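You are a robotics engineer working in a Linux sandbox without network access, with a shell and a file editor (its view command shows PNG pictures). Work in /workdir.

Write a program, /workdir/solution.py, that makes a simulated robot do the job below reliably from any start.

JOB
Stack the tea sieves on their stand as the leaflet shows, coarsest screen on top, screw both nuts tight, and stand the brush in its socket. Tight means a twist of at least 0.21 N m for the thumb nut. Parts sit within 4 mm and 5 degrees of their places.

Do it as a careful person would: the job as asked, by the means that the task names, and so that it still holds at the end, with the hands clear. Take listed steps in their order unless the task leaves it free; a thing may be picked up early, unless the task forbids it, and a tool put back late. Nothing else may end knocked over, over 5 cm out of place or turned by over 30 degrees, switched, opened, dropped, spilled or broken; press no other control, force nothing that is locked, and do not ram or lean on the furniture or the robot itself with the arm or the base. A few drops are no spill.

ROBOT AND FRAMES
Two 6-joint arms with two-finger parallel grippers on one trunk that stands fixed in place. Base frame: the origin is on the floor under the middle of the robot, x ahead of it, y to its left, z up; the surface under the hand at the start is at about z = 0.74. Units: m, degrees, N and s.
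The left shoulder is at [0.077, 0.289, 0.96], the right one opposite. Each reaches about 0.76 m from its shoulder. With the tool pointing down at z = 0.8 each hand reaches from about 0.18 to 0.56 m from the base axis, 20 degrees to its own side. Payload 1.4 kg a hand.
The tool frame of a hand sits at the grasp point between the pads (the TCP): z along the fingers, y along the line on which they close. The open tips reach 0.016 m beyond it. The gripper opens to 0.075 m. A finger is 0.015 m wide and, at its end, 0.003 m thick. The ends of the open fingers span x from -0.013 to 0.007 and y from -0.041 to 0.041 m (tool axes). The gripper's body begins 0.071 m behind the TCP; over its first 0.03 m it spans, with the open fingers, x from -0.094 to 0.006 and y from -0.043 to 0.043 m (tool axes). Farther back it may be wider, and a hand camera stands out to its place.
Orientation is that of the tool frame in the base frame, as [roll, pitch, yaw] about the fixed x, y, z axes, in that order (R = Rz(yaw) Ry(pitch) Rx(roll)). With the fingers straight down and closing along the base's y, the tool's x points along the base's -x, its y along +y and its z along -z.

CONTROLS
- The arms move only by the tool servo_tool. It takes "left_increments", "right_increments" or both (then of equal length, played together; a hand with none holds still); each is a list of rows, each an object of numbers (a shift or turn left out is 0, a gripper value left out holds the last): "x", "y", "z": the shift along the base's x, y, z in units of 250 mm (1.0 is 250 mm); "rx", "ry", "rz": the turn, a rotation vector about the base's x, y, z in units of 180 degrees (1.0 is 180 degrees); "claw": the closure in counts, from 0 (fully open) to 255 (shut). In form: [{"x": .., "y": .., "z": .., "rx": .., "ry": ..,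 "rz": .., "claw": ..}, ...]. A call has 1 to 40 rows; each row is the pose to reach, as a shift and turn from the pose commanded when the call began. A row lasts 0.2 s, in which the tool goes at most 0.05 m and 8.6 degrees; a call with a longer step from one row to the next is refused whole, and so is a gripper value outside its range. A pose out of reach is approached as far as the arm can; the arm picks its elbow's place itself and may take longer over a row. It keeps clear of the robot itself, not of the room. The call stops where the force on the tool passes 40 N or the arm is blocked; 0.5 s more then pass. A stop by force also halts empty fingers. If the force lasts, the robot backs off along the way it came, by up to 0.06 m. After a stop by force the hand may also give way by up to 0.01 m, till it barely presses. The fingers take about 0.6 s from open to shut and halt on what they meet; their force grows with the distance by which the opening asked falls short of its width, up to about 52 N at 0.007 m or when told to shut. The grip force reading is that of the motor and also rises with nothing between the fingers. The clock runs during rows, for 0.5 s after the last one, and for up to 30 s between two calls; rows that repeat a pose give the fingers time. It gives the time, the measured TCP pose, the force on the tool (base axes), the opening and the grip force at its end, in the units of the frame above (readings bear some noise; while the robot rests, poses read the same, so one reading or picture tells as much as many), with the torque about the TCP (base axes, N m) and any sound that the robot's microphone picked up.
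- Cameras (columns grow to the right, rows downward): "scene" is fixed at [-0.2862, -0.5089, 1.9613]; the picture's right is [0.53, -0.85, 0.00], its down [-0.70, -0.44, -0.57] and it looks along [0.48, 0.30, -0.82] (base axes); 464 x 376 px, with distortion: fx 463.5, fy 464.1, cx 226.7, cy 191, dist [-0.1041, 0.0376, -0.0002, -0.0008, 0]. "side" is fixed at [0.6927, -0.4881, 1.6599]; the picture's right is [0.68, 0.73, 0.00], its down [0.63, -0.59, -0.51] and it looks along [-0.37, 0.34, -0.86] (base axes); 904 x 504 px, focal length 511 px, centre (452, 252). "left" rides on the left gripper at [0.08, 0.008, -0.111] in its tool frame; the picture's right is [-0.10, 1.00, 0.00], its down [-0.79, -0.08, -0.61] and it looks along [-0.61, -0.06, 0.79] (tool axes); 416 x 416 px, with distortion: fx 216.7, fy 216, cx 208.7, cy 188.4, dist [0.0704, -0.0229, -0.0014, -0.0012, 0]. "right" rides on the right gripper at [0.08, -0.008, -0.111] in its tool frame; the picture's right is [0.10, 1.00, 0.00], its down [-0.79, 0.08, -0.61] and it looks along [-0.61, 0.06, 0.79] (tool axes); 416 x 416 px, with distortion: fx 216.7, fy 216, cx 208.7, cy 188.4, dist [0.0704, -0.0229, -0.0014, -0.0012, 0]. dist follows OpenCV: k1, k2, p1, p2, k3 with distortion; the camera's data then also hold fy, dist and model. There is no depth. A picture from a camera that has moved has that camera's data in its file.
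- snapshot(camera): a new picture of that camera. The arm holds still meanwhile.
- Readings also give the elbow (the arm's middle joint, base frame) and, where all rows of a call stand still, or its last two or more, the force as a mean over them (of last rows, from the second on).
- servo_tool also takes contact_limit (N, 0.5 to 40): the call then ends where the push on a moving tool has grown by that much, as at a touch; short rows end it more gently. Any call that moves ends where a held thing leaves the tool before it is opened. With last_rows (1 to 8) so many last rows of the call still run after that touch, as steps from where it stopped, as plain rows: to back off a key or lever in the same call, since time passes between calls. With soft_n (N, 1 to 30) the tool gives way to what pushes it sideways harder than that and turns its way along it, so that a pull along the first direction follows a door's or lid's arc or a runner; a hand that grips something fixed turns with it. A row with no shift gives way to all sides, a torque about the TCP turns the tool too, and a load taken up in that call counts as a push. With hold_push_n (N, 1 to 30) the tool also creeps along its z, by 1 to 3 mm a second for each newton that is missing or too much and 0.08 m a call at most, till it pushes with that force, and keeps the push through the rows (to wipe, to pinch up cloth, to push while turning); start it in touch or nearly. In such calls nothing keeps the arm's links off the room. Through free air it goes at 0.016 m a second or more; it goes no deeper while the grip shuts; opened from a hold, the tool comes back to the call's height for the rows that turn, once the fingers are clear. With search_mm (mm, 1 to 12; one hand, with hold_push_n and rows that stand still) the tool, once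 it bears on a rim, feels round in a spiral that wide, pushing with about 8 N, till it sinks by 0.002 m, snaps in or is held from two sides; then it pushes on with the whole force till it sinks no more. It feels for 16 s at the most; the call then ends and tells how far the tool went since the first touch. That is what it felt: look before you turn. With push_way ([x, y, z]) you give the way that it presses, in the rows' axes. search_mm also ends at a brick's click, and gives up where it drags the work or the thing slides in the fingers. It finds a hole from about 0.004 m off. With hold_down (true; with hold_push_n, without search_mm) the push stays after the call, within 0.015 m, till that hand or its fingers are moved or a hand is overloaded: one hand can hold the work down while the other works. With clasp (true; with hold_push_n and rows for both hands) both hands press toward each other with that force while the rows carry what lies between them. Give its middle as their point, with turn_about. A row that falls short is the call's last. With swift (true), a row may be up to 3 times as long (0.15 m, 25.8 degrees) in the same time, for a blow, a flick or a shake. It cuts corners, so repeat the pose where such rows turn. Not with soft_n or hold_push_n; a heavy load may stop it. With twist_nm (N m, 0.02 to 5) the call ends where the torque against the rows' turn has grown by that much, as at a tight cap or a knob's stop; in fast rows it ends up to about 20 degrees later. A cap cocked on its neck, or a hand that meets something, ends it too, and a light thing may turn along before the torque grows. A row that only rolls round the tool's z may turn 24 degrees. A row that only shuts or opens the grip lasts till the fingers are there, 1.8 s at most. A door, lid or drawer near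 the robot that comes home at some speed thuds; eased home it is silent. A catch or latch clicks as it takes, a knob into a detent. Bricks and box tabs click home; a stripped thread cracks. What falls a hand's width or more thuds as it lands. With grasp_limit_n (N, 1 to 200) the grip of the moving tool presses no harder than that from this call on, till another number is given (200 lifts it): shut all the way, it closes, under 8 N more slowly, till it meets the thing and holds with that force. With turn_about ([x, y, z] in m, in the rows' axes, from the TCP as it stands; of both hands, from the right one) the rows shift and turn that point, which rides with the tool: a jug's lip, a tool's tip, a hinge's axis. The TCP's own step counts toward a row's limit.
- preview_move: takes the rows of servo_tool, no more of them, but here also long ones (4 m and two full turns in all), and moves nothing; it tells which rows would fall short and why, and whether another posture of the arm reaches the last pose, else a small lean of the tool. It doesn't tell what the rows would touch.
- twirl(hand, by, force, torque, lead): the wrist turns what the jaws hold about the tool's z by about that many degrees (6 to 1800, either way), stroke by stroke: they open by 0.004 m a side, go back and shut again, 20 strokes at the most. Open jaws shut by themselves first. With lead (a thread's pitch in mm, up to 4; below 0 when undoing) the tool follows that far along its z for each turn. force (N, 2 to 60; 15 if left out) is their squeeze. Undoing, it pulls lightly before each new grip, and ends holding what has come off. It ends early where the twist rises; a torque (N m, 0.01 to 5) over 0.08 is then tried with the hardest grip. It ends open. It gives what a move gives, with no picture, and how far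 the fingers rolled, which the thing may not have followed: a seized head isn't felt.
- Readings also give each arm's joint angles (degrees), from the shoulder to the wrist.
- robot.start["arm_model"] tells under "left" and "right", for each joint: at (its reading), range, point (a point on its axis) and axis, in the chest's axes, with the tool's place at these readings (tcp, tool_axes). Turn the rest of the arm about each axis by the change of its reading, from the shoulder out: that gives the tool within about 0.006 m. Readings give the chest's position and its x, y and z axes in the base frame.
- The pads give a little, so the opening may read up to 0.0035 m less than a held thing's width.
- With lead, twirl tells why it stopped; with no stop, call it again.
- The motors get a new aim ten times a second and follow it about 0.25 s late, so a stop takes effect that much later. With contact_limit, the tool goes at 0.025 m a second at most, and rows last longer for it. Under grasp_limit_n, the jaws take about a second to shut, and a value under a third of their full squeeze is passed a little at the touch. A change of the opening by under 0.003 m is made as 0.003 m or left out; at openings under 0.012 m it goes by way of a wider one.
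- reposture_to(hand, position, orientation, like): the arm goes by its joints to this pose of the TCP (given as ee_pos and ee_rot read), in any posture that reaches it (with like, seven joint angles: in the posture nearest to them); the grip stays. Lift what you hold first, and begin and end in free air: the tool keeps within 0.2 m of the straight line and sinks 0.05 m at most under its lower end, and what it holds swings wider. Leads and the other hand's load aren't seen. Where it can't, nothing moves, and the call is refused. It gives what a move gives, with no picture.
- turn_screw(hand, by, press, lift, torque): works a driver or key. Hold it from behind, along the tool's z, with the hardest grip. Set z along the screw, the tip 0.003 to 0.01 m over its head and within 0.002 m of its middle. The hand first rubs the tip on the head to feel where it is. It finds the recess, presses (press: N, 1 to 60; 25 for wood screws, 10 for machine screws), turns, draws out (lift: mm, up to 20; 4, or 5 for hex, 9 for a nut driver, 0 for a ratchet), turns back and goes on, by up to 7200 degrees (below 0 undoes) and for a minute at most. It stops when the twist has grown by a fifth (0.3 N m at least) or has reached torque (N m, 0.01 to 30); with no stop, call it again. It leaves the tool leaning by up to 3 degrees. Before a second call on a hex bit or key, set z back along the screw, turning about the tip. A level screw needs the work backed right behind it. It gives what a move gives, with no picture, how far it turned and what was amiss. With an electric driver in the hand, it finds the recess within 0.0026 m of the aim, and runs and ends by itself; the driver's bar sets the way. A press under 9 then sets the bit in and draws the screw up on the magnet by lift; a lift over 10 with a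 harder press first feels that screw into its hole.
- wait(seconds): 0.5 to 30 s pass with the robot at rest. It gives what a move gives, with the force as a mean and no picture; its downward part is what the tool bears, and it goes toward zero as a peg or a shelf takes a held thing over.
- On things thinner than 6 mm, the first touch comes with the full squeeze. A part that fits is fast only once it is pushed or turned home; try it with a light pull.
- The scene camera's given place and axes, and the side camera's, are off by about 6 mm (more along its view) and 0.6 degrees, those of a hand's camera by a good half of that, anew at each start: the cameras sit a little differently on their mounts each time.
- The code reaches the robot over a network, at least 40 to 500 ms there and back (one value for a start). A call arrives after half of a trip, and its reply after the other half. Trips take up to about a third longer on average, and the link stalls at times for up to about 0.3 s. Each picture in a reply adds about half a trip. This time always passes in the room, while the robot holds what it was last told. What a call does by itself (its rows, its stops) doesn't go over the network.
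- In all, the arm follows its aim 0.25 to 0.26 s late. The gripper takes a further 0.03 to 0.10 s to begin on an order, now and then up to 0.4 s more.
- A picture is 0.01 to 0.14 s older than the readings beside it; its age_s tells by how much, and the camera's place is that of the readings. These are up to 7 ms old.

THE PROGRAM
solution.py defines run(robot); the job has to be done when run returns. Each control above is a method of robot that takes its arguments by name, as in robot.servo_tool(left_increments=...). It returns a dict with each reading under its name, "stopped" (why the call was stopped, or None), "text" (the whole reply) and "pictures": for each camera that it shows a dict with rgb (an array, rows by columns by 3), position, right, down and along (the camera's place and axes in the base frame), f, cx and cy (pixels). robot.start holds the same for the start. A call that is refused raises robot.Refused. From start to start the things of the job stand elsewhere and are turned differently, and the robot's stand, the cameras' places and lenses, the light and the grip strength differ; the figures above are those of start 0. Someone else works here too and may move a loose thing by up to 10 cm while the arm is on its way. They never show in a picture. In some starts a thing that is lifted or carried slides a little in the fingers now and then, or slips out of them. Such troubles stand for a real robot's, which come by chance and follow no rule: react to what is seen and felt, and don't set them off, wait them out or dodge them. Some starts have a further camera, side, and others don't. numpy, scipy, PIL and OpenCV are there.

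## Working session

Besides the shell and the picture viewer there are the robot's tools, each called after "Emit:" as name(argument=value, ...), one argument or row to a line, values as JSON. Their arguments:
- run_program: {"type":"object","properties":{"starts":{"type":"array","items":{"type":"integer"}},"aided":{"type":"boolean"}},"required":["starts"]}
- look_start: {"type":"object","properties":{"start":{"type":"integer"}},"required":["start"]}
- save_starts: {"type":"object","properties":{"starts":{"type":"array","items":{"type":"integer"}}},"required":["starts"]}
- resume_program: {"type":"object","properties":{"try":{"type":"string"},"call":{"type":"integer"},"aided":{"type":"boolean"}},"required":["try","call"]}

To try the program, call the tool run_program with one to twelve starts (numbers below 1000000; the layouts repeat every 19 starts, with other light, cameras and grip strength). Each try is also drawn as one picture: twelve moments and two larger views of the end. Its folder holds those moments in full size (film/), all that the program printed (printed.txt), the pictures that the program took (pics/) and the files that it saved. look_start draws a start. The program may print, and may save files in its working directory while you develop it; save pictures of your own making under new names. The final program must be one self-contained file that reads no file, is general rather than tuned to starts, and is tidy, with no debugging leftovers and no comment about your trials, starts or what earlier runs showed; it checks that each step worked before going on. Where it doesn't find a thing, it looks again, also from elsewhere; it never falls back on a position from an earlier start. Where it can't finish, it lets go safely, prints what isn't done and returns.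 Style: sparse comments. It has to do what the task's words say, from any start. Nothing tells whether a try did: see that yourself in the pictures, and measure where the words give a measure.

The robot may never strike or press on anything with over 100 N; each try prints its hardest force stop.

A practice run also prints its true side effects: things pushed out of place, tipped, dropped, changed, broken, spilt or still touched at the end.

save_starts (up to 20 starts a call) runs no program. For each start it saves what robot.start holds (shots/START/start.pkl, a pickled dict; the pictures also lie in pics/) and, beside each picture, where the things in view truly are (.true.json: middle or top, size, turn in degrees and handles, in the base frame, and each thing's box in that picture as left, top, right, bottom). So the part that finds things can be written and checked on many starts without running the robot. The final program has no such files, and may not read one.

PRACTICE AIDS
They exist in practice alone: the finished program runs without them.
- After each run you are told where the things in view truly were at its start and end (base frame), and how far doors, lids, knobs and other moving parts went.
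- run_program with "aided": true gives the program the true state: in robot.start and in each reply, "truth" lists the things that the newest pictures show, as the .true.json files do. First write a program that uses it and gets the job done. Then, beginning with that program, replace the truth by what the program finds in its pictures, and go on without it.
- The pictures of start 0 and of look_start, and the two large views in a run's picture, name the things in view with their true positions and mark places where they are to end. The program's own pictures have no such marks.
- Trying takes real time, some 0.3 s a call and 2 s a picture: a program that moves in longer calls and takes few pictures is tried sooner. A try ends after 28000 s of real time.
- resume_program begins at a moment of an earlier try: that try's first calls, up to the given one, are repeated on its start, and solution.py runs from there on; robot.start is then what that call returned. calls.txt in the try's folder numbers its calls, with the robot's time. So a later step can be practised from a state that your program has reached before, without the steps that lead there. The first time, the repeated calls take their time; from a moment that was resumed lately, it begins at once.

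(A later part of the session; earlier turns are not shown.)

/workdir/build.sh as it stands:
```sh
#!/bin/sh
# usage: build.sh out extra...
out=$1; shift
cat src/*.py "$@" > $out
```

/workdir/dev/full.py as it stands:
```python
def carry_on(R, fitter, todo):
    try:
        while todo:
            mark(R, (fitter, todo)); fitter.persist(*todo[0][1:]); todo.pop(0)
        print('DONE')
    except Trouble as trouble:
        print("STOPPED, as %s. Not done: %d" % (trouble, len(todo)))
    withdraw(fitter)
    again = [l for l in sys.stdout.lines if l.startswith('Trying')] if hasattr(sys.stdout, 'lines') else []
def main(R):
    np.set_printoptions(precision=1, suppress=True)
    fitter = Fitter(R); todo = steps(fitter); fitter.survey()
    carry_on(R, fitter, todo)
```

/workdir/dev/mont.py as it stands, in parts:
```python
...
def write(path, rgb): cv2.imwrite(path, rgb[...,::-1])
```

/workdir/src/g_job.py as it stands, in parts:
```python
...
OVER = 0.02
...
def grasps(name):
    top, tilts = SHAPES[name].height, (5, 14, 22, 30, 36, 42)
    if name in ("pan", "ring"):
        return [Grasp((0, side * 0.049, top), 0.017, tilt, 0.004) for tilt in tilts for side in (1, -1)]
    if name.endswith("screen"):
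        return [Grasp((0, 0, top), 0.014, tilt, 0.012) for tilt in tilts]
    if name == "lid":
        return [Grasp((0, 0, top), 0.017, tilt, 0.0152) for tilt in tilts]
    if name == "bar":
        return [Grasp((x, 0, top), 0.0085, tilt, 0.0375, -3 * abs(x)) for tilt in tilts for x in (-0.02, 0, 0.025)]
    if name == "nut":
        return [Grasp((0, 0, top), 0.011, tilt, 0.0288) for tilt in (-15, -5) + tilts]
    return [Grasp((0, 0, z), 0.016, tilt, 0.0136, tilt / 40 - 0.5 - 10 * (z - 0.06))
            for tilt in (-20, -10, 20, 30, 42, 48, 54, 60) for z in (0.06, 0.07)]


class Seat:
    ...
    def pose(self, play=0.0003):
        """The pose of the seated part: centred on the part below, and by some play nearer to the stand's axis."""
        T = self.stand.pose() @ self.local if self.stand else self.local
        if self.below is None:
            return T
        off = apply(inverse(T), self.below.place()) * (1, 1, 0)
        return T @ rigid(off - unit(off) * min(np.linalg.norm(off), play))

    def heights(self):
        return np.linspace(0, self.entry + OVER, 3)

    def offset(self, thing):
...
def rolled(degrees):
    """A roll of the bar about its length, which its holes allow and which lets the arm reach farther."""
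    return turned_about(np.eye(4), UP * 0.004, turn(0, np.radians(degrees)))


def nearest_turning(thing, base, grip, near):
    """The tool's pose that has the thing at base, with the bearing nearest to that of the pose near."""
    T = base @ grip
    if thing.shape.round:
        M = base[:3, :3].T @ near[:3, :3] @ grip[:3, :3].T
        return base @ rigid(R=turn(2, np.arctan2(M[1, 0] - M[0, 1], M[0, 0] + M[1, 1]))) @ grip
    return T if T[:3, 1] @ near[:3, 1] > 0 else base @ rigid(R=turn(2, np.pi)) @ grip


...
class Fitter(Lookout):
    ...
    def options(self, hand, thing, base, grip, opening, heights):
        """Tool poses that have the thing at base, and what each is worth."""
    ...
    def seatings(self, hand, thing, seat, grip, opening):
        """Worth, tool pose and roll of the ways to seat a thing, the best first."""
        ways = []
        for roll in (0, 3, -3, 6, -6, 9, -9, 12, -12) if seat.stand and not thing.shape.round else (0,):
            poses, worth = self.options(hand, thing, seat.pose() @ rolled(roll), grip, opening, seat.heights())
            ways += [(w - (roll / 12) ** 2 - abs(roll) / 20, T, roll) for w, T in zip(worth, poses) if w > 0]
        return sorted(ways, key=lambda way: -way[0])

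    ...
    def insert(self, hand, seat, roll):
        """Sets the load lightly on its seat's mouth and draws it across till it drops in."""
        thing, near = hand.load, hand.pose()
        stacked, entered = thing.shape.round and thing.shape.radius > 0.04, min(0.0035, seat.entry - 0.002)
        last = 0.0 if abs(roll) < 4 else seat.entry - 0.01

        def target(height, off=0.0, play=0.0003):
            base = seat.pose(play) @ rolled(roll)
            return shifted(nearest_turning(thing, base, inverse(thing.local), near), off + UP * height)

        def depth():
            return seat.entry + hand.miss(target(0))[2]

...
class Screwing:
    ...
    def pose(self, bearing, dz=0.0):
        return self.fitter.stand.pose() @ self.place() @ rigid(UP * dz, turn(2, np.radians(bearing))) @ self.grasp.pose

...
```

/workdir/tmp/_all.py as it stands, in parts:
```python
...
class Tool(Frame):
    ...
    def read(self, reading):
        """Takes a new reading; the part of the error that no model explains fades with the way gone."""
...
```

```bash
cd /workdir; python - <<'E'
import re
p='src/g_job.py'; s=open(p).read()
s=s.replace("for tilt in (-20, -10, 20, 30, 42, 48, 54, 60) for z in (0.06, 0.07)]","for tilt in (-36, -28, -20, -10, 20, 30, 42, 48, 54, 60) for z in (0.06, 0.07)]")
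s=s.replace('''    def heights(self):
        return np.linspace(0, self.entry + OVER, 3)
''','''    def heights(self, least=0.0):
        return np.linspace(least, self.entry + OVER, 3)
''')
s=s.replace('''def nearest_turning(''','''def release_height(thing, seat, roll):
    """The bar is let go just over its seat, where the fingertips stay clear of the lid."""
    return 0.0 if thing.shape.round or not seat.stand else 0.004 + 0.0007 * abs(roll)


def nearest_turning(''')
s=s.replace('''            poses, worth = self.options(hand, thing, seat.pose() @ rolled(roll), grip, opening, seat.heights())
''','''            heights = seat.heights(release_height(thing, seat, roll))
            poses, worth = self.options(hand, thing, seat.pose() @ rolled(roll), grip, opening, heights)
''')
s=s.replace("last = 0.0 if abs(roll) < 4 else seat.entry - 0.01","last = release_height(thing, seat, roll)")
open(p,'w').write(s)
E
export OMP_NUM_THREADS=1; (python dev/t7.py 0 1 2 3 4 5 6 7 8 9 > tmp/t7a.txt 2>&1 &  python dev/t7.py 10 11 12 13 14 15 16 17 18 > tmp/t7b.txt 2>&1; wait); cat tmp/t7a.txt tmp/t7b.txt
```

```text
== 0 4 s screw:r22/120 | screw:l22/120
== 1 4 s screw:r22/120 | screw:l22/120
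== 2 4 s lid:RELAYl22/-33>-13 w1.6 r2,2 | screw:l42/120 | screw:l22/120
== 3 4 s screw:l22/120 | screw:l30/116 | brush:l36/39>81 w0.4 r2,3
== 4 4 s screw:r22/120 | screw:l22/120
== 5 4 s bar:l42/-89>-90 w0.1 roll9 r1,2 | screw:r42/80 | screw:l42/116
== 6 4 s screw:l22/120 | screw:l22/120
== 7 3 s screw:l22/120 | screw:l22/120
== 8 4 s lid:RELAYl22/-49>-12 w1.6 r2,2 | bar:l42/-86>-97 w0.8 roll6 r1,2 | screw:l42/120 | screw:l22/120
== 9 4 s bar:r30/95>91 w1.1 roll3 r2,2 | screw:r22/120 | screw:l42/120
== 10 4 s screw:r22/120 | screw:l22/120
== 11 4 s lid:RELAYl22/-38>-22 w1.6 r2,2 | bar:l42/-90>-95 w1.2 roll3 r1,2 | screw:l42/120 | screw:l22/120
== 12 4 s screw:r22/120 | screw:l22/120
== 13 5 s screw:r22/120 | screw:l22/120
== 14 4 s screw:r22/120 | screw:l22/120
== 15 4 s bar:l42/-90>-91 w1.2 roll3 r1,2 | screw:r30/120 | screw:l30/120
== 16 3 s nut:l15/-28>93 w0.5 r1,3 | screw:l22/116 | screw:l22/120
== 17 3 s screw:r22/120 | screw:l30/120
== 18 3 s screw:r42/120 | screw:l30/120
```

```bash
cd /workdir; ./build.sh solution.py dev/devrun.py dev/spy.py dev/full.py; python -c "import ast;ast.parse(open('solution.py').read())"
```

```text
(no output)
```

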